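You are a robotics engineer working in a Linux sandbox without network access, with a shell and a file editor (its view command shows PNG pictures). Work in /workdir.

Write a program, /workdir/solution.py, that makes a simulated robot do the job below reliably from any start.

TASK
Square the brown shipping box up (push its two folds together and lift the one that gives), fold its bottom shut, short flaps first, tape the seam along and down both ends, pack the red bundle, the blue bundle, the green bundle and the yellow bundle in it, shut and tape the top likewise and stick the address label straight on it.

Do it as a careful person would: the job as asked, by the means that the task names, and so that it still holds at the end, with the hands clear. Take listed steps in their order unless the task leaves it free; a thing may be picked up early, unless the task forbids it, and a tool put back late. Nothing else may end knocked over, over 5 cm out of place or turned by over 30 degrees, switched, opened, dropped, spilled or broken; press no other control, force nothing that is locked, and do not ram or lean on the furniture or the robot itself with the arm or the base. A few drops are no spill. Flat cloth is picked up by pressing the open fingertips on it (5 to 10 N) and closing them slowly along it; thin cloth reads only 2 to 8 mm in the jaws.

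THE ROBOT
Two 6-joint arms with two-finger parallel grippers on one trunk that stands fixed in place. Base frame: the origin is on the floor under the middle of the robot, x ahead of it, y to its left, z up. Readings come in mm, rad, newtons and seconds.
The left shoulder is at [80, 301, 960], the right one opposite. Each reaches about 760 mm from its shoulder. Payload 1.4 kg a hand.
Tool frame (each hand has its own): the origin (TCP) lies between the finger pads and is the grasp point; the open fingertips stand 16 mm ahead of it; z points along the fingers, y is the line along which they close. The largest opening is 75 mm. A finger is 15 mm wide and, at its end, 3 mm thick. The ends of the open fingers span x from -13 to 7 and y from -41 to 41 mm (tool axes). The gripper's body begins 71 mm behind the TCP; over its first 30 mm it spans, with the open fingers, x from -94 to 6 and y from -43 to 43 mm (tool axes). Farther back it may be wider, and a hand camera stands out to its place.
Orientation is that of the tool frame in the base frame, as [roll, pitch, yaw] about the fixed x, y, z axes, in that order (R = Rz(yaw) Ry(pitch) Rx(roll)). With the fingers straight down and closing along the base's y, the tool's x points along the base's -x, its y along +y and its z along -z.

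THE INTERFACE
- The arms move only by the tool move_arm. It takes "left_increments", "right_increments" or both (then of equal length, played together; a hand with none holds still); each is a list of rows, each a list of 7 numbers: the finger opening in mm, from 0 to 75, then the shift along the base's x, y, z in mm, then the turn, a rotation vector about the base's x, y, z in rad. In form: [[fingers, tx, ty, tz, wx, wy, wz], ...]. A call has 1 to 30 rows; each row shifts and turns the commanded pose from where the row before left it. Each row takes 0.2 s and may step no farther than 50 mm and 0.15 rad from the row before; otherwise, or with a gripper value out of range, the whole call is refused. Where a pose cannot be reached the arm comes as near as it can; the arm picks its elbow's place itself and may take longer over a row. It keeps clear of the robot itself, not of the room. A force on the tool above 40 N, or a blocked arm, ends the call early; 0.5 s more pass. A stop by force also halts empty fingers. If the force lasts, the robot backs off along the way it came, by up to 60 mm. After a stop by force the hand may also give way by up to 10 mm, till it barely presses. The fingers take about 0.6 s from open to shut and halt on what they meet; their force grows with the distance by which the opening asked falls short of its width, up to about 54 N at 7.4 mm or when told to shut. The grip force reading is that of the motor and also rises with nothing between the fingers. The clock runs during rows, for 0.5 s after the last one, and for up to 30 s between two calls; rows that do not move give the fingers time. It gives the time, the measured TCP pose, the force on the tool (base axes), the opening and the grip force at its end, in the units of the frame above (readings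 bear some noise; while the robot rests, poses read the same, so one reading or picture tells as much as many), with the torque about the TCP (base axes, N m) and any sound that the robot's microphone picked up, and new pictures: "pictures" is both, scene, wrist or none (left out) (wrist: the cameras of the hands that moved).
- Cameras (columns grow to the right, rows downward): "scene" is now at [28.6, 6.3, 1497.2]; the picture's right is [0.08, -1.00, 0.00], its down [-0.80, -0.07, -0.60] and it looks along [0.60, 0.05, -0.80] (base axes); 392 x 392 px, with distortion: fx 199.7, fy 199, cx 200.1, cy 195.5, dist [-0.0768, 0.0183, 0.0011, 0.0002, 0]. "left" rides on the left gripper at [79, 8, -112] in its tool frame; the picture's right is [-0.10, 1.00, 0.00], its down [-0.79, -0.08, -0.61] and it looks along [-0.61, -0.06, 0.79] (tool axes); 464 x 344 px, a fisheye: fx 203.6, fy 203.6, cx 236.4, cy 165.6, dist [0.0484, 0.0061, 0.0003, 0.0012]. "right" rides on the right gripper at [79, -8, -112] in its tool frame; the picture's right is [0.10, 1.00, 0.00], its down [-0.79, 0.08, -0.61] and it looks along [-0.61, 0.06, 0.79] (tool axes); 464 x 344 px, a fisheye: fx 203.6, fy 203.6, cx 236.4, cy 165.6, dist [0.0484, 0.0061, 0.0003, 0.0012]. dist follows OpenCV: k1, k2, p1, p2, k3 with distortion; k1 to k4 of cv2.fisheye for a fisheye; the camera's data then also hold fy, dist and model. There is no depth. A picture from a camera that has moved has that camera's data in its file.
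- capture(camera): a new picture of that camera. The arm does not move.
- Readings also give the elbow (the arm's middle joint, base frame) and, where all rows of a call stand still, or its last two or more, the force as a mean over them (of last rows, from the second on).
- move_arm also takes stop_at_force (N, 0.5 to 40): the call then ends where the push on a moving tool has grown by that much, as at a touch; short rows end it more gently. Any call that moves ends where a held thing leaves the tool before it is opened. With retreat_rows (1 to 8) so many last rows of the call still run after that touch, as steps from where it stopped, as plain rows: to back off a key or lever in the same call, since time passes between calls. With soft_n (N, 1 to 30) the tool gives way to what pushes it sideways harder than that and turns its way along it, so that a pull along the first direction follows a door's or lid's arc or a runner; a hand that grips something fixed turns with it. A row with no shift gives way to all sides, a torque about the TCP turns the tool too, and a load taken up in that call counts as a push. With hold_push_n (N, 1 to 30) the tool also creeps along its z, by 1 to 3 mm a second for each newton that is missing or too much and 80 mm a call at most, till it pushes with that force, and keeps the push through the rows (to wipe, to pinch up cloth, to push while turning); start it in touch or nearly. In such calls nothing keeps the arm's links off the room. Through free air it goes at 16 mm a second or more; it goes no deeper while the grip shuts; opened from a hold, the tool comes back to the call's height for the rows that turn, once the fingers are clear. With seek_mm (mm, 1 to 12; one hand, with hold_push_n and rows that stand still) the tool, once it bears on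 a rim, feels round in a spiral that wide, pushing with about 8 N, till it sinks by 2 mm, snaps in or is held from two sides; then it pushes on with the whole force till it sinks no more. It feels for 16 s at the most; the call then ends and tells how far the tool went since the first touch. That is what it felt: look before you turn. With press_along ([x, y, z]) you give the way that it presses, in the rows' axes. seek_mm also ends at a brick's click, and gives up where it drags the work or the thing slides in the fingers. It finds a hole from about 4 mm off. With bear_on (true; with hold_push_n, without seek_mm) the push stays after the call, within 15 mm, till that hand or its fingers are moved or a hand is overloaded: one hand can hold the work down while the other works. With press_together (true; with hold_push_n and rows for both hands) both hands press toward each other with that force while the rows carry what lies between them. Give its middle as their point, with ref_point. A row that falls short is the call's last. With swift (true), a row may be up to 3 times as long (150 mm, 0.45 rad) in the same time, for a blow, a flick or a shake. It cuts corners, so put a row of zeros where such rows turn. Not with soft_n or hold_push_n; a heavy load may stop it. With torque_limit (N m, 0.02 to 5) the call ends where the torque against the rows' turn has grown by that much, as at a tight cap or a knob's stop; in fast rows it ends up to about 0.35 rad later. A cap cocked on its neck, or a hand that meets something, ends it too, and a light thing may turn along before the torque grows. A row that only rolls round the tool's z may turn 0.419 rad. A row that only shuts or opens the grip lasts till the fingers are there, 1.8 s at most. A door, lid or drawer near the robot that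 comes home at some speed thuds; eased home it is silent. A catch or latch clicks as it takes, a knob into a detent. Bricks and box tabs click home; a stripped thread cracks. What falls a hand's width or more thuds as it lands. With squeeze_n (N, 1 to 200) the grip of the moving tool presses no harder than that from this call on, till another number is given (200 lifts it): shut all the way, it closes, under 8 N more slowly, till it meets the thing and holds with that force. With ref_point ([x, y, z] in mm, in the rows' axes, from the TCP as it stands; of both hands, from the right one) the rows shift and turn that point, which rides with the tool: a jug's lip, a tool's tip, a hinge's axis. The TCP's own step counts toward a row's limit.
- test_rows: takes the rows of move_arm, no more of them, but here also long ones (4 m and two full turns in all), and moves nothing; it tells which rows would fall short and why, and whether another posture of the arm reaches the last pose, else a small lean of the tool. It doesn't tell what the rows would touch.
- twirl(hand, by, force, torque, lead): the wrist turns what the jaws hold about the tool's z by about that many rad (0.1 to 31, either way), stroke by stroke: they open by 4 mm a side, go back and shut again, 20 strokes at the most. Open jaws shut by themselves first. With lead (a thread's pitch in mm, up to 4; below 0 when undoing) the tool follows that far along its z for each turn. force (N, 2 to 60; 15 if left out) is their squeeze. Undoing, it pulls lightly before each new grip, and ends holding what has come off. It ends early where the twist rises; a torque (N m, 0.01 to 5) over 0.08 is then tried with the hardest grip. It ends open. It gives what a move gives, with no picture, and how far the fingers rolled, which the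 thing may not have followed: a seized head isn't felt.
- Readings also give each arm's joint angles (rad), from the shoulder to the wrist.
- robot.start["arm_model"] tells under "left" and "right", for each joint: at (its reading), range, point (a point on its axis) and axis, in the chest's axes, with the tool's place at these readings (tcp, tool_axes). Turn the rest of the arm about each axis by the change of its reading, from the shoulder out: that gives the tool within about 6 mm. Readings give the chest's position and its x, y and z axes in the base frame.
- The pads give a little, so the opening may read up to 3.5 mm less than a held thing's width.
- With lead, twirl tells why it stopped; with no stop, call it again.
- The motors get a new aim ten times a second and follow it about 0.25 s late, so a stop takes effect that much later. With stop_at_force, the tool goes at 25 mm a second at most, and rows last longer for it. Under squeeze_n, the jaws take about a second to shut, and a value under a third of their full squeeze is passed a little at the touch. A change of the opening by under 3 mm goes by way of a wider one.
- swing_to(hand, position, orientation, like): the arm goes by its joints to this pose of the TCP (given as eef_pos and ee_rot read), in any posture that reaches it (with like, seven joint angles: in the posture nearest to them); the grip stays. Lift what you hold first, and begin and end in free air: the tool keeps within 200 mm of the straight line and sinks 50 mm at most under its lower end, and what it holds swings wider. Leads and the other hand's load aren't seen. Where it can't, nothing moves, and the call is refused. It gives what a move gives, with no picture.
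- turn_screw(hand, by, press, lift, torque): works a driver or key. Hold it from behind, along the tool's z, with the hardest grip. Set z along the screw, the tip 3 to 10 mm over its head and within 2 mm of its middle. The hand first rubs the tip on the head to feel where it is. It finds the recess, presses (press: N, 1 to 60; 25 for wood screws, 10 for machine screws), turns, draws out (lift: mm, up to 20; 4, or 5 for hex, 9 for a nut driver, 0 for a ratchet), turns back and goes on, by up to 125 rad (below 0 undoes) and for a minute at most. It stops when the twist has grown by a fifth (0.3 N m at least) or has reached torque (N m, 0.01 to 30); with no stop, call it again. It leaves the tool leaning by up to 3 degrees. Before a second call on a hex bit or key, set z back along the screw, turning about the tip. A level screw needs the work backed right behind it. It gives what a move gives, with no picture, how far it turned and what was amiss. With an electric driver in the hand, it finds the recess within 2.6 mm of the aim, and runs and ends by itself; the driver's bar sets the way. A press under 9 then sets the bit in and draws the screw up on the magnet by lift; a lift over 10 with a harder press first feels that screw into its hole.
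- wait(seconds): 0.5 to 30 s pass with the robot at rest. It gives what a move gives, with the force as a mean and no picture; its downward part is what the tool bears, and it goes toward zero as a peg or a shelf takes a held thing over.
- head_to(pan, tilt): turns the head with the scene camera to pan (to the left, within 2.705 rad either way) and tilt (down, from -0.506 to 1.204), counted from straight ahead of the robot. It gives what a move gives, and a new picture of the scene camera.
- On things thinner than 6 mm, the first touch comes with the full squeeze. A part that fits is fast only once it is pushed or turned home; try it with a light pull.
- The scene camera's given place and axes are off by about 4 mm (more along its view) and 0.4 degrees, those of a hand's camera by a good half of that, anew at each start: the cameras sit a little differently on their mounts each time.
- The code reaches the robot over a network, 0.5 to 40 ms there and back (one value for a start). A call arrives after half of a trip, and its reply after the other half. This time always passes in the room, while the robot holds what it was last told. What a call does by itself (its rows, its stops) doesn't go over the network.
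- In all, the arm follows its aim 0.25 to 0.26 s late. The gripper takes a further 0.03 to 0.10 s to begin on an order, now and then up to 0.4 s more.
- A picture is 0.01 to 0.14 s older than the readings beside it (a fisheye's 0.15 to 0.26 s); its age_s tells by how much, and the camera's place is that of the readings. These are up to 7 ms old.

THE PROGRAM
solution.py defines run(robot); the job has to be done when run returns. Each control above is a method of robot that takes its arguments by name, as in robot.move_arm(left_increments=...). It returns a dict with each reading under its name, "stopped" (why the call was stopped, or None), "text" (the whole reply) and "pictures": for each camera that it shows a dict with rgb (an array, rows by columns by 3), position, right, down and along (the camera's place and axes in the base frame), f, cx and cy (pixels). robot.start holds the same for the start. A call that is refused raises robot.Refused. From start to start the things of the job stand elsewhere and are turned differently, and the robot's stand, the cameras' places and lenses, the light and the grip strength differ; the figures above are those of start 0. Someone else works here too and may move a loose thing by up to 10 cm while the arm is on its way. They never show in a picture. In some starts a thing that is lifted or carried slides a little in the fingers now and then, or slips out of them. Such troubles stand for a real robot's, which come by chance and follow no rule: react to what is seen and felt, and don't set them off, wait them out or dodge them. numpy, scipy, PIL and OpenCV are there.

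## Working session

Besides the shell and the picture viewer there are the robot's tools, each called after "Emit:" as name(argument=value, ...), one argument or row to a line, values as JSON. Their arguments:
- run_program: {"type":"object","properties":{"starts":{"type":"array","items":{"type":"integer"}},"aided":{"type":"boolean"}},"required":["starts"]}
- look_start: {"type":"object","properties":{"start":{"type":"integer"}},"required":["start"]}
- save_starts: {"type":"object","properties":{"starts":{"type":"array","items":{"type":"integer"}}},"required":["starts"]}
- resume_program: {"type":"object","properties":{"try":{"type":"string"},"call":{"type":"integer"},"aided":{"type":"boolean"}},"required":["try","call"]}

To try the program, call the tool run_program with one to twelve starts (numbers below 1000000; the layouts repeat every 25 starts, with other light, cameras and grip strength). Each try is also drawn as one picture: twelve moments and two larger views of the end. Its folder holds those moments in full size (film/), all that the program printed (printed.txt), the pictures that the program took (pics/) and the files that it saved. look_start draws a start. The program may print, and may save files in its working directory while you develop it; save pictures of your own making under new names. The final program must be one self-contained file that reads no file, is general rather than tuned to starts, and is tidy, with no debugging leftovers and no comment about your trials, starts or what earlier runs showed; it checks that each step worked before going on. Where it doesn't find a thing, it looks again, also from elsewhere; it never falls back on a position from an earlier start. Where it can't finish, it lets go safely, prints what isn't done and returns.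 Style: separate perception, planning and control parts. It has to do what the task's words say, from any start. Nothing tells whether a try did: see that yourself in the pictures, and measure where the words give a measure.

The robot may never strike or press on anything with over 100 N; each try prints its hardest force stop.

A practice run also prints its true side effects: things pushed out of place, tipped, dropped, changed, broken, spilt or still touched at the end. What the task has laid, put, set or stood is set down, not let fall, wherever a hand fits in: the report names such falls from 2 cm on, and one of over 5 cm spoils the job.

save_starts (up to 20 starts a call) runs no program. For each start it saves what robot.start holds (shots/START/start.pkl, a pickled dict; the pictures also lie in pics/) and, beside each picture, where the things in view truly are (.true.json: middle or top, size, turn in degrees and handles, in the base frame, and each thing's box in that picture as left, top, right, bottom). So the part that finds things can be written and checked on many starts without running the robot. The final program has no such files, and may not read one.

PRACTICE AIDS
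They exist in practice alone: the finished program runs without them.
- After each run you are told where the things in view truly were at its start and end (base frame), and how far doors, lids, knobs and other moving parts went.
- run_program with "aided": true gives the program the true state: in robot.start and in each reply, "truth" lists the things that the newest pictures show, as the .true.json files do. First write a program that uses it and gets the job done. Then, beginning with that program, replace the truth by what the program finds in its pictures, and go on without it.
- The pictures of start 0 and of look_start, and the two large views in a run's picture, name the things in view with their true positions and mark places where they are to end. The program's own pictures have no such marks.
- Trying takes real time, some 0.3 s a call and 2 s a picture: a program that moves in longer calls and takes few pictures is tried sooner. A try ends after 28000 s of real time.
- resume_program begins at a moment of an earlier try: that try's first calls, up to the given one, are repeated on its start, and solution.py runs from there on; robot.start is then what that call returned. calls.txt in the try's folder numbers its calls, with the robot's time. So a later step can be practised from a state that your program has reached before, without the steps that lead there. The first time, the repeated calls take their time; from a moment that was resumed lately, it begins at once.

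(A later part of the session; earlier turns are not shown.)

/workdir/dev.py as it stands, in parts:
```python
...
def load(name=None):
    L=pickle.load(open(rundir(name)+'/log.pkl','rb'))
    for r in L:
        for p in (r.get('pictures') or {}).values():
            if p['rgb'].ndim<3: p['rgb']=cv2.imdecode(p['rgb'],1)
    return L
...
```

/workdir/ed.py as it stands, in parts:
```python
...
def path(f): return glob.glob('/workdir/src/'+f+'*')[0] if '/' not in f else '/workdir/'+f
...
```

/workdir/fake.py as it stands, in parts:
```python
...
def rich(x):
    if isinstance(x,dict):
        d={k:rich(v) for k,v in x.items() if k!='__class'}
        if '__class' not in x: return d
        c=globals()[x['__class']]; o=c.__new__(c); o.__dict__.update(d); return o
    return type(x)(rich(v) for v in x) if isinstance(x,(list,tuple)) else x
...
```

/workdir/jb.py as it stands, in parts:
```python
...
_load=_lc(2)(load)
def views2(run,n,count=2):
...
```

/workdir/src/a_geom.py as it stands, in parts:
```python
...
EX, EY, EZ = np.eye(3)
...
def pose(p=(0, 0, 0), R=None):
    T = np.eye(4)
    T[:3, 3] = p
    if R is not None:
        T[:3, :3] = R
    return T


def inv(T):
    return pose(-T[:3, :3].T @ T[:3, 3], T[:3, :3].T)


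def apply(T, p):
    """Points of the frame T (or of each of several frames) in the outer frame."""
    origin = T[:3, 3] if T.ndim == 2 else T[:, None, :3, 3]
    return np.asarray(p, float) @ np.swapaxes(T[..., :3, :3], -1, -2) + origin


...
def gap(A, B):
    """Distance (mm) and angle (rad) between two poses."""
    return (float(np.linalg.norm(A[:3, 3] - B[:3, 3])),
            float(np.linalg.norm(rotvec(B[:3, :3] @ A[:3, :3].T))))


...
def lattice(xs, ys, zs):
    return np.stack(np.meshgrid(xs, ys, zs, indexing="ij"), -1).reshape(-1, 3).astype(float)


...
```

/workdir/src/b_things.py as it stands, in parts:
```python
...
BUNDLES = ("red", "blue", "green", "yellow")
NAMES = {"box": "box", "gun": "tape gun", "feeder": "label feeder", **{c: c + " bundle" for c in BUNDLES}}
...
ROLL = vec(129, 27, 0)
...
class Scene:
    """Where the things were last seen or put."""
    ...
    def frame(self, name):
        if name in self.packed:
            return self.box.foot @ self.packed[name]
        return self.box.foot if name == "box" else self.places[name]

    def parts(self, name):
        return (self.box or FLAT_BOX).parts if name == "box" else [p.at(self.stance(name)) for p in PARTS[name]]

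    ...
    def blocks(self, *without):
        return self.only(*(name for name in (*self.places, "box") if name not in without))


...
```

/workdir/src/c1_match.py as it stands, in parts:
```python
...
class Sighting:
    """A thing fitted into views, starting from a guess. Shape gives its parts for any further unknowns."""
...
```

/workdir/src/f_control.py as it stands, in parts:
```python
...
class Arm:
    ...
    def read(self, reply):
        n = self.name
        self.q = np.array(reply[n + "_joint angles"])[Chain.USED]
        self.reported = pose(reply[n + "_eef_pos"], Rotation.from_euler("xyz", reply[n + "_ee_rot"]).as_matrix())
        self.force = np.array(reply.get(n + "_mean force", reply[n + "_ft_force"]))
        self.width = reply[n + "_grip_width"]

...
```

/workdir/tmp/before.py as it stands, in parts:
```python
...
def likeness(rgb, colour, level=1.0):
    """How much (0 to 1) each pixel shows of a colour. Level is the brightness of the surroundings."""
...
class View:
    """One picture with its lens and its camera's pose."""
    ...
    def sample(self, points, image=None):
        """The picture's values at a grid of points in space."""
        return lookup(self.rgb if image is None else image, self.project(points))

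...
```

View /workdir/tmp/a.png

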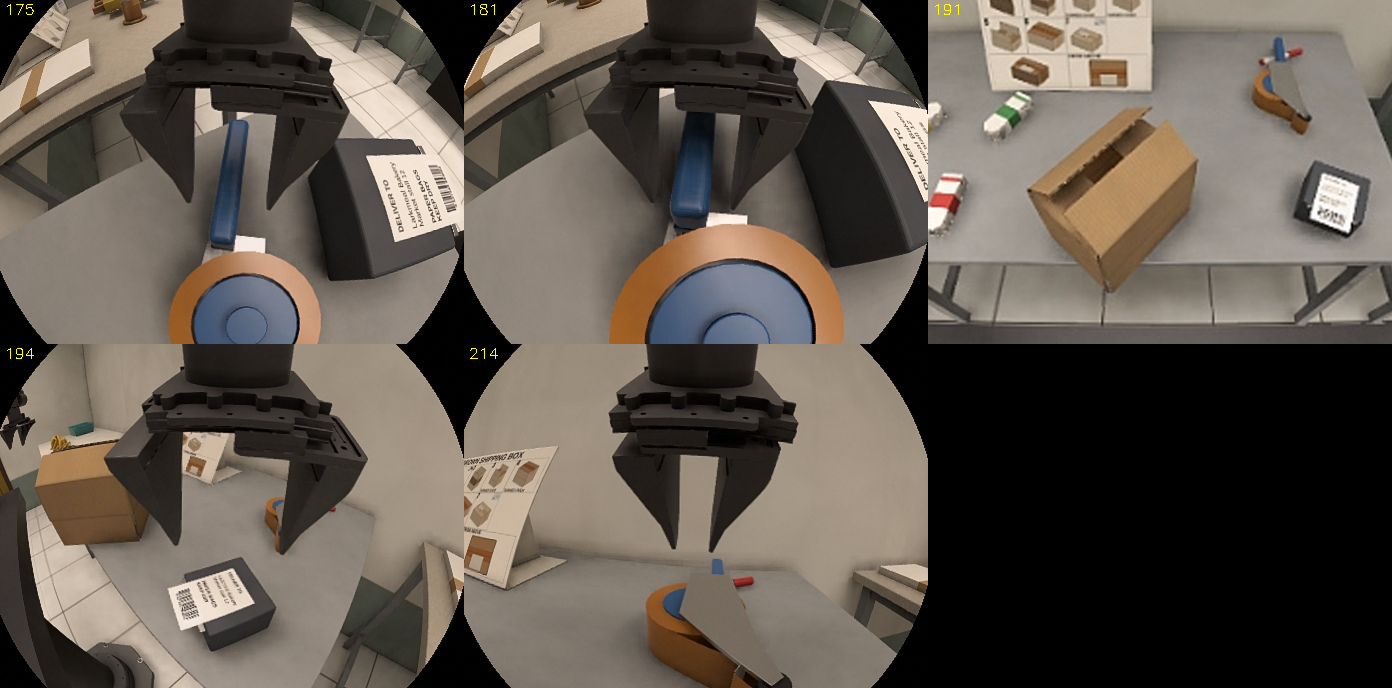

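```bash
cd /workdir && cat > stays.py <<'EOF'
import sys; RUNS=sys.argv[1:]
exec(open('/workdir/jb.py').read())
for run in RUNS:
    L=_load(run)
    for i,r in enumerate(L[:-2]):
        if r['pictures'] and 'scene' not in r['pictures'] and 'scene' in L[i-2]['pictures'] and r.get('state'):
            h=list(r['pictures'])[0]; nx=L[i+1]
            if h+'_grip_width' not in nx or pickle.loads(nx['state'])[h]['grip']>1: continue
            name=pickle.loads(nx['state'])[h]['thing']
            if name not in ('gun',*BUNDLES): continue
            job,V=views2(run,r['n']); sc=job.scene; fr=sc.frame(name)
            pickle.dump((name,[dict(v.__dict__) for v in V],L[i-1]['state'],[t for t in r['truth'] if NAMES[name] in t['name']]),open(f'/workdir/tmp/stays/{run}_{r["n"]}.pkl','wb'))
EOF
mkdir -p tmp/stays; python3 stays.py $(ls runs | grep ^079); ls tmp/stays | wc -l
cat > stays2.py <<'EOF'
import sys,glob,os
exec(open('/workdir/jb.py').read())
def cases():
    for fn in sorted(glob.glob('/workdir/tmp/stays/*.pkl')):
        name,V,state,truth=pickle.load(open(fn,'rb')); sc=Scene(); sc.__dict__.update(rich(pickle.loads(state))['scene']); W=[]
        for d in V: v=View.__new__(View); v.__dict__.update(d); W.append(v)
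        yield os.path.basename(fn)[9:-4],name,W,sc,truth
EOF
cat > t4.py <<'EOF'
exec(open('/workdir/stays2.py').read())
ims=[]
for tag,name,V,sc,truth in cases():
    fr=sc.frame(name); v=V[1]; eye=apply(inv(fr),v.pose[:3,3])
    def share(fr):
        if name=='gun': pts=np.array([ROLL+(47*math.cos(a),47*math.sin(a),24) for a in np.linspace(0,6.28,40)]); col='orange'
        else: pts=lattice(range(-16,17,4),range(-16,17,4),[17]); col=name
        P=apply(fr,pts)[None]; out=[]
        for w in V:
            c=w.sample(P,w.clear); out.append((likeness(w.sample(P,w.balanced),col)*c).sum()/max(c.sum(),1) if c.mean()>.2 else np.nan)
        return out
    e=(np.array(truth[0]['centre'])-fr[:3,3]).round() if truth and name!='gun' else ''
    print(tag,name,'eye',eye[[0,2]].round(),'scene %.2f wrist %.2f'%tuple(share(fr)),'off',' '.join('%.2f'%share(fr@pose(EX*d))[1] for d in(-50,-30,30,50)))
EOF
python3 t4.py | sort -k2,2 | awk '{$2=substr($2,1,3); print}' | cut -c1-100
```

```text
3
110_200 gun eye [ 96. 112.] scene 0.75 wrist 0.57 off 0.18 0.29 0.00 nan
110_46 gun eye [-71. 79.] scene 0.75 wrist nan off 0.15 nan nan nan
110_71 red eye [-71. 116.] scene 0.97 wrist 0.89 off 0.22 0.24 0.02 0.01Traceback (most recent call last):
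  File "/workdir/stays.py", line 11, in <module>
    job,V=views2(run,r['n']); sc=job.scene; fr=sc.frame(name)
                                               ~~~~~~~~^^^^^^
  File "/workdir/src/b_things.py", line 179, in frame
    return self.box.foot if name == "box" else self.places[name]
                                               ~~~~~~~~~~~^^^^^^
KeyError: 'gun'
```

```bash
cd /workdir && sed -i "s/sc=job.scene; fr=sc.frame(name)/sc=job.scene\n            if not sc.knows(name): continue/" stays.py && python3 stays.py $(ls runs | grep ^079); ls tmp/stays | wc -l; python3 t4.py > tmp/t4.txt; echo GUN; grep " gun " tmp/t4.txt | tr -d '[]' | awk '{printf "%s,%s:%s/%s ", $4,$5,$7,$9}'; echo; echo BUN; grep -v " gun " tmp/t4.txt | tr -d '[]' | sort -k5,5n | awk '{printf "%s%s:%s/%s(%s,%s) ", substr($2,1,1),$5,$7,$9,$11,$14}' | sed 's/0\././g'
```

```text
131
GUN
96.,112.:0.75/0.57 -71.,79.:0.75/nan 97.,104.:nan/0.64 -87.,51.:nan/0.27 -50.,110.:0.70/nan 99.,118.:0.98/0.70 -50.,112.:nan/nan 96.,121.:nan/0.64 -48.,109.:nan/nan 99.,108.:nan/0.65 -110.,52.:0.70/0.30 99.,112.:nan/0.66 -74.,78.:nan/nan 99.,115.:0.84/0.58 -91.,50.:0.97/0.21 100.,113.:0.93/0.58 -52.,112.:0.99/nan 102.,119.:nan/0.62 -78.,85.:nan/nan 101.,116.:0.93/0.41 -50.,109.:1.00/nan -51.,110.:0.92/nan 101.,117.:0.93/0.40 -51.,108.:nan/nan 101.,124.:nan/0.67 -53.,116.:0.91/nan 98.,125.:nan/0.64 -111.,7.:nan/0.00 96.,122.:nan/0.59 -52.,114.:nan/nan -50.,111.:0.82/nan 99.,121.:nan/0.56 -76.,88.:nan/nan -94.,53.:0.41/0.27 98.,117.:nan/0.45 -93.,53.:nan/0.51 -92.,52.:0.31/0.49 -96.,52.:0.44/0.05 100.,117.:nan/0.42 -50.,108.:nan/nan 93.,109.:nan/0.77 -72.,82.:0.88/nan 93.,112.:nan/0.78 -45.,104.:nan/nan 96.,120.:0.85/0.82 -73.,86.:0.73/nan -74.,86.:0.47/nan 97.,119.:0.82/0.88 -75.,87.:0.77/nan 99.,117.:0.68/0.46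 -108.,7.:0.73/0.00 -52.,108.:0.29/nan 100.,119.:0.65/0.49 -94.,52.:0.73/0.15 
BUN
y8.:nan/.06(.13,.01) y12.:.93/.00(.00,.00) y16.:nan/.00(.00,.00) r17.:nan/.00(.00,.00) y19.:nan/.00(.00,.00) g23.:nan/.00(.02,.00) y24.:nan/.10(.30,.00) r34.:nan/.71(.08,.00) y35.:nan/.14(.00,.25) r38.:nan/.81(.17,.00) g38.:nan/.01(.26,.00) g4.:nan/.00(.00,.29) g42.:nan/.11(.18,.00) y42.:nan/.39(.26,.01) y64.:nan/.58(.25,.00) g65.:nan/.70(.09,.00) y67.:nan/.91(.26,.00) g68.:nan/.75(.06,.00) g69.:nan/.81(.11,.00) y73.:nan/.92(.28,.00) g73.:nan/.76(.23,.00) r74.:nan/.81(.20,.00) b75.:nan/.91(.24,.00) g75.:nan/.66(.28,.00) r75.:nan/.88(.23,.00) y76.:nan/.75(.32,.01) g76.:nan/.74(.22,.00) y76.:nan/.82(.29,.00) r77.:.87/.96(.27,.00) g77.:nan/.74(.15,.00) g77.:nan/.85(.14,.00) y77.:nan/.80(.30,.00) y77.:nan/.79(.28,.00) y77.:nan/.76(.25,.00) g78.:nan/.91(.17,.00) r78.:nan/.85(.21,.00) g78.:nan/.73(.00,.23) y79.:nan/.84(.23,.04) y79.:nan/.92(.31,.00) g79.:nan/.72(.28,.00) g79.:nan/.72(.19,.00) g8.:nan/.78(.22,.00) y8.:nan/.81(.22,.01) g81.:.70/.85(.17,.00) y81.:nan/.83(.31,.00) r82.:nan/.90(.23,.01) b83.:nan/.76(.22,.00) y84.:nan/.97(.23,.01) b84.:nan/.71(.22,.00) b87.:.92/.69(.28,.00) b88.:nan/.78(.22,.00) r88.:nan/.90(.23,.01) b88.:nan/.78(.22,.00) b88.:nan/.86(.18,.00) r89.:.76/.98(.27,.00) b9.:nan/.90(.21,.00) r91.:nan/.97(.23,.00) r91.:nan/.99(.28,.00) b92.:.85/.91(.21,.00) r93.:nan/.84(.27,.00) b93.:.81/.89(.16,.00) r94.:nan/.92(.27,.01) y94.:nan/.89(.23,.02) b94.:nan/.83(.22,.00) r94.:nan/.83(.25,.00) r95.:1.00/1.00(.29,.00) g97.:nan/.89(.13,.00) r98.:.95/.81(.22,.01) r98.:.69/.90(.24,.00) b10.:nan/.84(.25,.00) r101.:nan/.97(.28,.00) b111.:nan/.78(.23,.00) r116.:.97/.89(.22,.01) r116.:.92/.84(.26,.01) b117.:.57/.99(.22,.00) b12.:nan/.87(.26,.00) r121.:.88/.96(.23,.00) 
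```

```bash
cd /workdir && cat > t5.py <<'EOF'
exec(open('/workdir/stays2.py').read())
for tag,name,V,sc,truth in cases():
    fr=sc.frame(name); eye=apply(inv(fr),V[1].pose[:3,3]); out=[]
    for d in(0,-75,-45,45,75):
        g=fr@pose(EX*d); s=Sighting(V,lambda:sc.parts(name),g,sc.blocks(name,'table')); out+=[gap(s.place,g)[0],s.worth,s.shown]
    print(tag,name,round(eye[0]),round(eye[2]),*np.round(out,2))
EOF
time python3 t5.py > tmp/t5.txt; python3 - <<'EOF'
import numpy as np
D=[l.split() for l in open('/workdir/tmp/t5.txt')]
for lab,f in(('gun tape',lambda x:x[1]=='gun' and int(x[2])>0),('gun',lambda x:x[1]=='gun' and int(x[2])<0),('hi',lambda x:x[1]!='gun' and int(x[3])>55),('lo',lambda x:x[1]!='gun' and int(x[3])<=55)):
    A=np.array([x[4:] for x in D if f(x)],float).reshape(-1,5,3); print(lab,len(A))
    for k in range(5): print('  ',k,'gap',np.percentile(A[:,k,0],[0,10,50,90,100]).round(),'worth',np.percentile(A[:,k,1],[0,10,50,90,100]).round(2),'shown',np.percentile(A[:,k,2],[0,50]).round(2))
EOF
```

```text
gun tape 23
   0 gap [0. 1. 2. 5. 6.] worth [0.48 0.53 0.63 0.68 0.78] shown [0.31 0.43]
   1 gap [ 23.  24.  39. 164. 176.] worth [0.   0.   0.19 0.33 0.35] shown [0.   0.34]
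   2 gap [43. 43. 45. 46. 47.] worth [0.51 0.51 0.63 0.73 0.82] shown [0.59 0.72]
   3 gap [ 8. 21. 38. 46. 54.] worth [0.22 0.25 0.37 0.64 0.77] shown [0.24 0.32]
   4 gap [ 2.  4.  7. 59. 74.] worth [0.28 0.32 0.48 0.63 0.66] shown [0.41 0.49]
gun 31
   0 gap [0. 1. 2. 4. 8.] worth [0.63 0.68 0.77 0.84 0.88] shown [0.61 0.72]
   1 gap [11. 70. 75. 79. 85.] worth [0.18 0.66 0.73 0.79 0.86] shown [0.35 0.62]
   2 gap [ 7. 40. 45. 49. 52.] worth [0.28 0.67 0.74 0.8  0.87] shown [0.46 0.68]
   3 gap [34. 39. 44. 48. 51.] worth [0.69 0.73 0.8  0.85 0.89] shown [0.55 0.73]
   4 gap [17. 50. 73. 78. 80.] worth [0.19 0.74 0.79 0.85 0.9 ] shown [0.44 0.68]
hi 63
   0 gap [0. 1. 2. 5. 9.] worth [0.28 0.63 0.72 0.79 0.82] shown [0.86 0.96]
   1 gap [  3.   5.  16.  69. 174.] worth [0.   0.   0.09 0.36 0.68] shown [0.   0.66]
   2 gap [ 2.  5. 42. 47. 78.] worth [0.   0.05 0.2  0.81 0.83] shown [0.   0.84]
   3 gap [ 1.  7. 44. 49. 78.] worth [0.08 0.14 0.29 0.76 0.8 ] shown [0.2 0.9]
   4 gap [  3.  12.  62.  77. 117.] worth [0.   0.   0.13 0.64 0.78] shown [0.   0.54]
lo 14
   0 gap [ 4.  6. 21. 49. 71.] worth [0.   0.01 0.22 0.56 0.66] shown [0.19 0.42]
   1 gap [ 8. 12. 46. 78. 91.] worth [0.   0.   0.09 0.26 0.75] shown [0.   0.49]
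   2 gap [  7.  14.  48.  79. 117.] worth [0.   0.   0.02 0.49 0.72] shown [0.   0.34]
   3 gap [  7.  23.  52.  67. 103.] worth [0.   0.   0.1  0.33 0.6 ] shown [0.03 0.3 ]
   4 gap [ 21.  45.  72. 100. 116.] worth [0.   0.   0.02 0.23 0.31] shown [0.  0.3]
real	1m12.587s
user	1m11.779s
sys	0m0.495s
```

```bash
cd /workdir && wc -l src/*.py && cat src/c3_eyes.py
```

```text
   194 src/a_geom.py
   234 src/b_things.py
   128 src/c0_view.py
   152 src/c1_match.py
    98 src/c2_calib.py
   148 src/c3_eyes.py
   164 src/d_planning.py
   241 src/e0_handling.py
   134 src/e1_box.py
   215 src/e2_top.py
   262 src/f_control.py
   219 src/g0_handling.py
   542 src/g1_job.py
  2731 total
# ============================================================================
# Perception: keeping the scene up to date
# ============================================================================
class Eyes:
    """Finds the things in views and notes them in the scene."""
    # where on the table a thing is sought: height of its frame, middle and half size of the region, turns
    REGIONS = {"box": ((260, 0, 0), (400, 520), range(-45, 46, 5)),
               "gun": ((300, -300, 29), (380, 420), range(0, 360, 10)),
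               "feeder": ((250, -370, 75), (300, 270), range(-60, 61, 10)),
               **{colour: ((300, 230, 17), (340, 460), range(0, 360, 15)) for colour in BUNDLES}}
    SURE = {"box": 0.7, "gun": 0.45, "feeder": 0.72, **{colour: 0.42 for colour in BUNDLES}}

    def __init__(self, scene):
        self.scene, self.lit_card = scene, None

    def survey(self, view):
        """Find the furniture, in a view that the arms keep out of."""
        self.scene.places.update(table=find_table(view), leaflet=find_leaflet(view))

    def find(self, name, views, behind=()):
        """Fit a thing where it is thought to be, else search for it. Gives the sighting, if there is one."""
        scene = self.scene
        if name == "gun" and scene.gun_stance is None:
            return self.find_fallen_gun(views)
        parts, others = scene.parts(name), scene.blocks(name, "table", *behind)
        middle, half, turns = self.REGIONS[name]
        around, expected = scene.places["table"] @ pose(middle), None
        if scene.knows(name):
            expected = Sighting(views, lambda: parts, scene.frame(name), others)
            if name == "box":
                around, half = scene.frame(name), (380, 380)

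        def credible(sighting):
            hidden = expected and expected.shown < 0.6
            strayed = expected and gap(sighting.place, scene.frame(name))[0] > 130
            return sighting.shown > 0.5 and scene.on_table(sighting.place) and not (strayed and hidden)

        sightings = [expected] if expected else []
        confirmed = expected and expected.worth > self.SURE[name] + 0.12 and (
            name == "box" or expected.shown > 0.6 and gap(expected.place, scene.frame(name))[0] < 25)
        if not confirmed:
            guesses = [place for view in views for place in likely_places(view, parts, around, half, turns, others)]
            sightings += filter(credible, (Sighting(views, lambda: parts, guess, others) for guess in guesses))
        best = max(sightings, key=lambda s: s.worth * (0.5 + 0.5 * s.shown) + 0.08 * (s is expected), default=None)
        stayed = name in BUNDLES and best is expected is not None and near(best.place, scene.frame(name), 12, 0.2)
        if not best or best.worth < (0.26 if stayed else self.SURE[name]):      # a hand's shadow greys a bundle
            return None
        if name == "feeder":        # its own shadow skews its outline, but not the label's
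            best.place[:3, :3] = Sighting(views, lambda: [LABEL], best.place).place[:3, :3]
        scene.put(name, best.place)
        return best

    def stays(self, name, views):
        """Whether a thing still lies where it did, as far as that shows."""
        return True

    def find_fallen_gun(self, views):
        scene, found = self.scene, {}
        for scene.gun_stance in range(len(GUN_STANCES)):
            scene.places.pop("gun", None)
            if sighting := self.find("gun", views, ["leaflet"]):
                found[scene.gun_stance] = sighting
        scene.gun_stance = max(found, key=lambda stance: found[stance].explains, default=None)
        if found:
            scene.put("gun", found[scene.gun_stance].place)
        return found.get(scene.gun_stance)

    def brightness(self, view, box):
        """Of the box's top, against the table's."""
        height = max(part.corners()[:, 2].max() for part in box.parts)
        top = apply(box.foot, lattice(range(-60, 61, 10), range(-60, 61, 10), [height]))
        table = apply(self.scene.places["table"], lattice(range(30, 400, 20), range(-600, 600, 20), [0]))
        return np.divide(*(np.median(view.sample(points[None]).mean(-1)) for points in (top, table)))

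    def turned(self, view, after, before):
        """Whether the box was turned. Its outlines are alike, but an open end looks dark, and a shut one taped."""
        def fit(box):
            sighting = Sighting([view], lambda: box.parts, box.foot, self.scene.blocks("box", "table"))
            box = box.changed(foot=sighting.place)
            lit = ramp(self.brightness(view, box) / self.lit_card, 0.98, 1.14)
            if box.upright and box.upper == box.SHUT:
                return sighting.worth + 0.2 * ramp(self.tape(view, box).mean(), 0.3, 0.8), box
            return sighting.worth + 0.06 * (1 - lit if box.upright else lit), box

        guesses = [after, before]
        if not after.upright:       # on its narrow wall, it may topple on
            guesses.append(after.changed(stance=ry(90) @ after.stance).settled())
        worths, boxes = zip(*map(fit, guesses))
        best = np.argmax([worths[0] + 0.03, *worths[1:]])
        self.scene.box = boxes[best]
        return guesses[best] is not before

    @staticmethod
    def grasp(arm, views):
        """The tool's pose in the frame of what it holds, which may have slid between the pads."""
        pads = pose(R=rx(90))
        parts = [part.at(inv(pads)) for part in arm.held]
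        sighting = Sighting(views, lambda: parts, arm.pose @ pads)
        return arm.grasp @ pads @ inv(sighting.place) @ arm.pose if sighting.worth > 0.4 else arm.grasp

    def packed(self, name, view, guess=None):
        """Whether a bundle's band shows in the box. If so, the bundle's place there is noted."""
        foot, layer = self.scene.box.foot, len(self.scene.packed) // 2
        patch = Patch(view, foot @ pose(EZ * (42 + 34 * layer)), (115, 80), 2.0)
        band = np.argwhere(cv2.erode(np.uint8(patch.evidence(name) > 0), np.ones((3, 3))))[:, ::-1]
        if len(band) * patch.pitch ** 2 < 350:
            return False
        if guess is None:
            guess = patch.frame @ pose((*(patch.corner + patch.pitch * np.median(band, axis=0)), -17))
        self.scene.packed[name] = inv(foot) @ Sighting([view], lambda: PARTS[name], guess).place
        return True

    @staticmethod
    def tape(view, box):
        """Where tape shows over the seam: at points from the lid's far end on, and last on the near wall."""
        seam = np.vstack([lattice(np.arange(110, -111, -10), [0], [0]),
                          lattice([-box.LENGTH / 2], [0], (-14, -24, -34))])
        points = apply(box.foot @ box.lid, seam[:, None] + np.outer((-6, 6, -65, -50, 50, 65), EY))
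        red, green, _ = np.moveaxis(view.sample(points, view.balanced), -1, 0) + 1
        redder = (red / green)[:, :2].min(1) / np.median((red / green)[:, 2:], axis=1)
        return np.r_[redder[:-3] > 1.12, redder[-3:].mean() > 1.035]        # seen at a slant, it looks pale

    def label_taken(self, views):
        """Whether the feeder's top shows dark where the label lay."""
        points = apply(self.scene.frame("feeder"), lattice(range(-10, 51, 10), range(-25, 26, 10), [0]))[None]
        return sum(np.sum(np.sign(view.sample(points).mean(-1) - 0.85 * np.median(view.rgb[view.clear > 0]))
                          * view.sample(points, view.clear)) for view in views) <= 0

    @staticmethod
    def label(views, guess):
        """The label's frame, if it shows near the guess."""
        sighting = Sighting(views, lambda: [LABEL], guess)
        return sighting.place if sighting.worth > 0.5 else None

    def shear(self, views, guesses):
        """Fit the box with the angle between its walls left open, from the best of some guessed boxes."""
        def fit(box):
            return Sighting(views, lambda angle: sheared(angle).parts, box.foot, others, [box.shear], [4])

        def sheared(angle):
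            return guesses[0].changed(shear=np.clip(angle, Carton.FLAT, Carton.OVERBENT))

        others = self.scene.blocks("box", "table")
        best = max(map(fit, guesses), key=lambda s: s.worth)
        self.scene.box = sheared(*best.unknowns).changed(foot=best.place)
        return self.scene.box.shear
```

```bash
cd /workdir && cat src/g0_handling.py
```

```text
# ============================================================================
# Control: looking, grasping and recovering
# ============================================================================
class Handler:
    """What all steps of the job share."""
    GRIPPED = {"gun": (22, (110, 10, 0), 4.0), **{c: (44, (0, 0, 0), 0.8) for c in BUNDLES}}   # width, middle, weight

    def __init__(self, robot):
        self.scene = Scene()
        self.rig, self.eyes = Rig(robot, self.scene), Eyes(self.scene)
        self.arms = self.left, self.right = self.rig.left, self.rig.right
        self.plan = Planner(self.left, self.right, self.scene)

    def attempt(self, step, *args, tries=4):
        """Do a step; if it goes wrong, let go and begin it anew from what is seen."""
        for remaining in reversed(range(tries)):
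            try:
                self.seek_fallen_gun()
                return step(*args)
            except Trouble as trouble:
                if not remaining or isinstance(trouble, Spoilt):
                    raise
                print(f"Trying again: {trouble}.")
                self.let_go()

    def let_go(self):
        """Stop pushing, back off, and set down whatever is still held."""
        rig = self.rig
        for arm in self.arms:
            if arm.load and arm.width < self.GRIPPED[arm.thing][0] / 2:
                arm.carry(None)
            arm.grip = arm.grip if arm.thing else max(arm.grip, min(arm.width + 14, OPEN))
        with suppress(Trouble):
            rig.press({arm: EASE for arm in self.arms}, rest=3)
        with suppress(Trouble):
            rig.move({arm: self.plan.way_out(arm) for arm in self.arms}, step=15)
        for arm in 3 * self.arms:
            if arm.load:
                with suppress(Trouble):
                    self.set_aside(arm)
        with suppress(Trouble):
            self.park(*(arm for arm in self.arms if not arm.thing))

    def park(self, *arms):
        self.rig.travel({arm: self.plan.parked(arm) for arm in arms})

    def views(self, *arms, show_held=False):
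        return [self.rig.view(camera, show_held) for camera in ("scene", *(arm.name for arm in arms))]

    def locate(self, name, *arms):
        """Find a thing with the scene camera and these arms' cameras. If need be, look from elsewhere, and tell so."""
        rig = self.rig
        if name == "box":       # the hands' cameras are too close to it to be of much use
            sighting = self.eyes.find(name, self.views())
            if sighting and sighting.shown > 0.4:
                return True
        if self.eyes.find(name, self.views(*arms)):
            return True
        self.park(*(arm for arm in self.arms if arm.idle))
        (arm, lookouts), found = self.plan.lookouts(name), self.eyes.find(name, self.views())
        for lookout in lookouts if arm.idle else ():
            with suppress(NoRoom):
                if not found:
                    rig.travel({arm: lookout})
                    found = self.eyes.find(name, self.views(arm))
                    self.park(arm)
        for pan in (0.45 * arm.side, -0.45 * arm.side):
            if not found:
                rig.turn_head(pan)
                found = self.eyes.find(name, self.views())
                rig.turn_head(0.0)
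        if not found:
            raise Trouble(f"the {NAMES[name]} isn't to be seen")
        return False

    def seek_fallen_gun(self):
        """If the gun has left the hand other than flat on the table, see from two sides which way up it is."""
        if self.scene.gun_stance is None and not self.right.thing:
            self.right.grip = OPEN
            self.park(*self.arms)
            views = self.views()
            self.eyes.find_fallen_gun(views)
            self.rig.travel({self.right: self.plan.GUN_LOOKOUT})
            self.eyes.find_fallen_gun([*views, self.rig.view("right")])

    def approach(self, name, planning, *args):
        """Bring the hands close to a thing, and look again from there: it may have been moved meanwhile."""
        self.locate(name)
        stayed = False
        for _ in range(4):
            plan, before = planning(*args), self.scene.frame(name)
            self.hover(plan, before)
            if stayed:      # it lies where it did, but didn't show from here
                self.eyes.find(name, self.views(*plan.arms))
            hovering = stayed or self.locate(name, *plan.arms)
            now = self.scene.frame(name)
            stayed = near(before, now, 18, 0.12)
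            if hovering and stayed:
                plan = planning(*args)
                if not all(near(t.arm.goal, t.at(now, 1), 45, 0.3) for t in plan.touches):
                    self.hover(plan, now)
                self.reach(plan, now, 1)
                self.rig.settle(*plan.arms)
                return plan
        raise Trouble(f"the {NAMES[name]} doesn't stay where it was seen")

    def hover(self, plan, frame):
        goals = {arm: self.plan.parked(arm) for arm in self.arms if arm.idle}
        for touch in plan.touches:
            if touch.arm.load:
                raise Trouble(f"the {NAMES[touch.arm.thing]} hasn't been set down")
            goals[touch.arm], touch.arm.grip = touch.at(frame, 1), touch.width
        self.rig.travel(goals)

    def reach(self, plan, frame, off=0.0, step=15, rest=0):
        for touch in plan.touches:
            touch.arm.grip = touch.width
        self.rig.move({t.arm: t.at(frame, off) for t in plan.touches}, step, rest)

    def follow(self, plan, step=15):
        self.rig.move({t.arm: [t.at(frame) for frame in plan.way] for t in plan.touches}, step, rest=2)

    def pick(self, name, planning, *args):
        plan = self.approach(name, planning, *args)
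        (touch,), (arm,), frame, stance = plan.touches, plan.arms, self.scene.frame(name), self.scene.gun_stance
        self.reach(plan, frame, rest=1)
        for _ in range(2):
            self.rig.settle(arm, within=3, rounds=1)
            if arm.pose[2, 3] > arm.goal[2, 3] + 12:
                raise Trouble(f"the fingers came down on top of the {NAMES[name]}")
        if not self.eyes.stays(name, self.views(arm)):
            raise Trouble(f"the {NAMES[name]} no longer lies between the jaws")
        self.rig.jaws({arm: SHUT}, rows=5)
        width, middle, weight = self.GRIPPED[name]
        if not width * 0.7 < arm.width < width + touch.thicker:
            raise Trouble(f"the jaws shut to {arm.width:.0f} mm on the {NAMES[name]}")
        arm.carry(name, inv(self.scene.stance(name)) @ touch.local, (middle, weight))
        self.scene.take(name)
        self.rig.move({arm: [shifted(touch.at(frame), EZ * 20), touch.at(frame, 1)]}, 15)
        if name == "gun" and ((arm.pose - arm.goal) @ inv(arm.grasp) @ (*ROLLER, 1))[2] > 6:
            self.rig.move({arm: (touch.at(frame), -4 * EZ)}, 12, rest=1)        # the hand rode high: it bore too little
            self.release(arm, touch.width)
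            self.scene.places[name], self.scene.gun_stance = frame, stance
            raise Trouble("the tape gun slid in the jaws")
        return plan

    def check_grasp(self, arm):
        grasp = self.eyes.grasp(arm, self.views(arm, show_held=True))
        far, turn = gap(grasp, arm.grasp)
        arm.carry(arm.thing, grasp, self.GRIPPED[arm.thing][1:])
        if far > 30 or turn > 0.25:
            raise Trouble(f"the {NAMES[arm.thing]} has slid in the jaws")

    def put(self, plan):
        (arm,), (place,), touch = plan.arms, plan.way, plan.result
        name, flat = arm.thing, near(touch.local, arm.grasp, 1, 0.01)
        self.rig.travel({arm: touch.at(place, 1)})
        self.rig.settle(arm)
        self.rig.move({arm: [shifted(touch.at(place), EZ * 20), shifted(touch.at(place), -EZ)]}, 12, rest=1)
        self.release(arm, arm.width + 16 if flat else touch.width)
        self.scene.put(name, place)
        if name == "gun" and flat:
            self.scene.gun_stance = 0
        self.rig.move({arm: touch.at(place, 1)}, 20)

    def release(self, arm, width):
        arm.carry(None)
        self.rig.press({arm: EASE})
        self.rig.jaws({arm: width})

    def set_aside(self, arm):
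        grasp = [(0, Touch(arm, arm.grasp, arm.width + 16))]
        places = self.plan.free_places(arm.thing, self.plan.work_zone())
        places += [(place, cost + 40) for place, cost in self.plan.free_places(arm.thing, [])]
        self.put(self.plan.move(arm.thing, places, grasp))

    def shift(self, name, zone, for_use=False):
        """Take a bundle or the gun out of the zone, or at least nearer."""
        try:
            plan = self.pick(name, lambda: self.plan.move(name, self.plan.free_places(name, zone, for_use)))
        except NoRoom:
            if self.plan.grasps(name):
                raise
            self.drag(name, self.approach(name, self.plan.rake, name, zone), 10 if name == "gun" else 5)
        else:
            self.put(plan)

    def clear(self, zone, names):
        """Make room: move these things out of the zone, as far as that can be done."""
        shifts = dict.fromkeys(names, 0)
        while True:
            self.park(*self.arms)
            view = self.views()
            blocking = [n for n in names if self.eyes.find(n, view) and self.plan.in_the_way(n, zone) and shifts[n] < 3]
            for name in sorted(blocking, key=shifts.get):
                with suppress(NoRoom):
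                    self.shift(name, zone)
                    shifts[name] += 1
                    break
            else:
                return

    def drag(self, name, plan, newtons):
        """Press on a thing and slide it over the table."""
        frame = self.scene.frame(name)
        self.reach(plan, frame, step=12)
        for arm in plan.arms:
            arm.push_point = NAIL
        self.rig.press({arm: -EZ * newtons for arm in plan.arms}, rest=2)
        ahead = {t.arm: (t.at(plan.way[-1]) - t.at(frame))[:3, 3] for t in plan.touches}
        self.rig.press({arm: newtons * (0.3 * way / max(np.linalg.norm(way), 20) - EZ)
                        for arm, way in ahead.items()}, rest=0)
        self.follow(plan, 12)
        self.rig.press({arm: -EZ * newtons for arm in plan.arms})
        self.rig.press({arm: EASE for arm in plan.arms})
        self.scene.put(name, plan.way[-1])
        self.rig.move({t.arm: [shifted(t.arm.goal, EZ * 15), t.at(plan.way[-1], 1)] for t in plan.touches}, 15)
```

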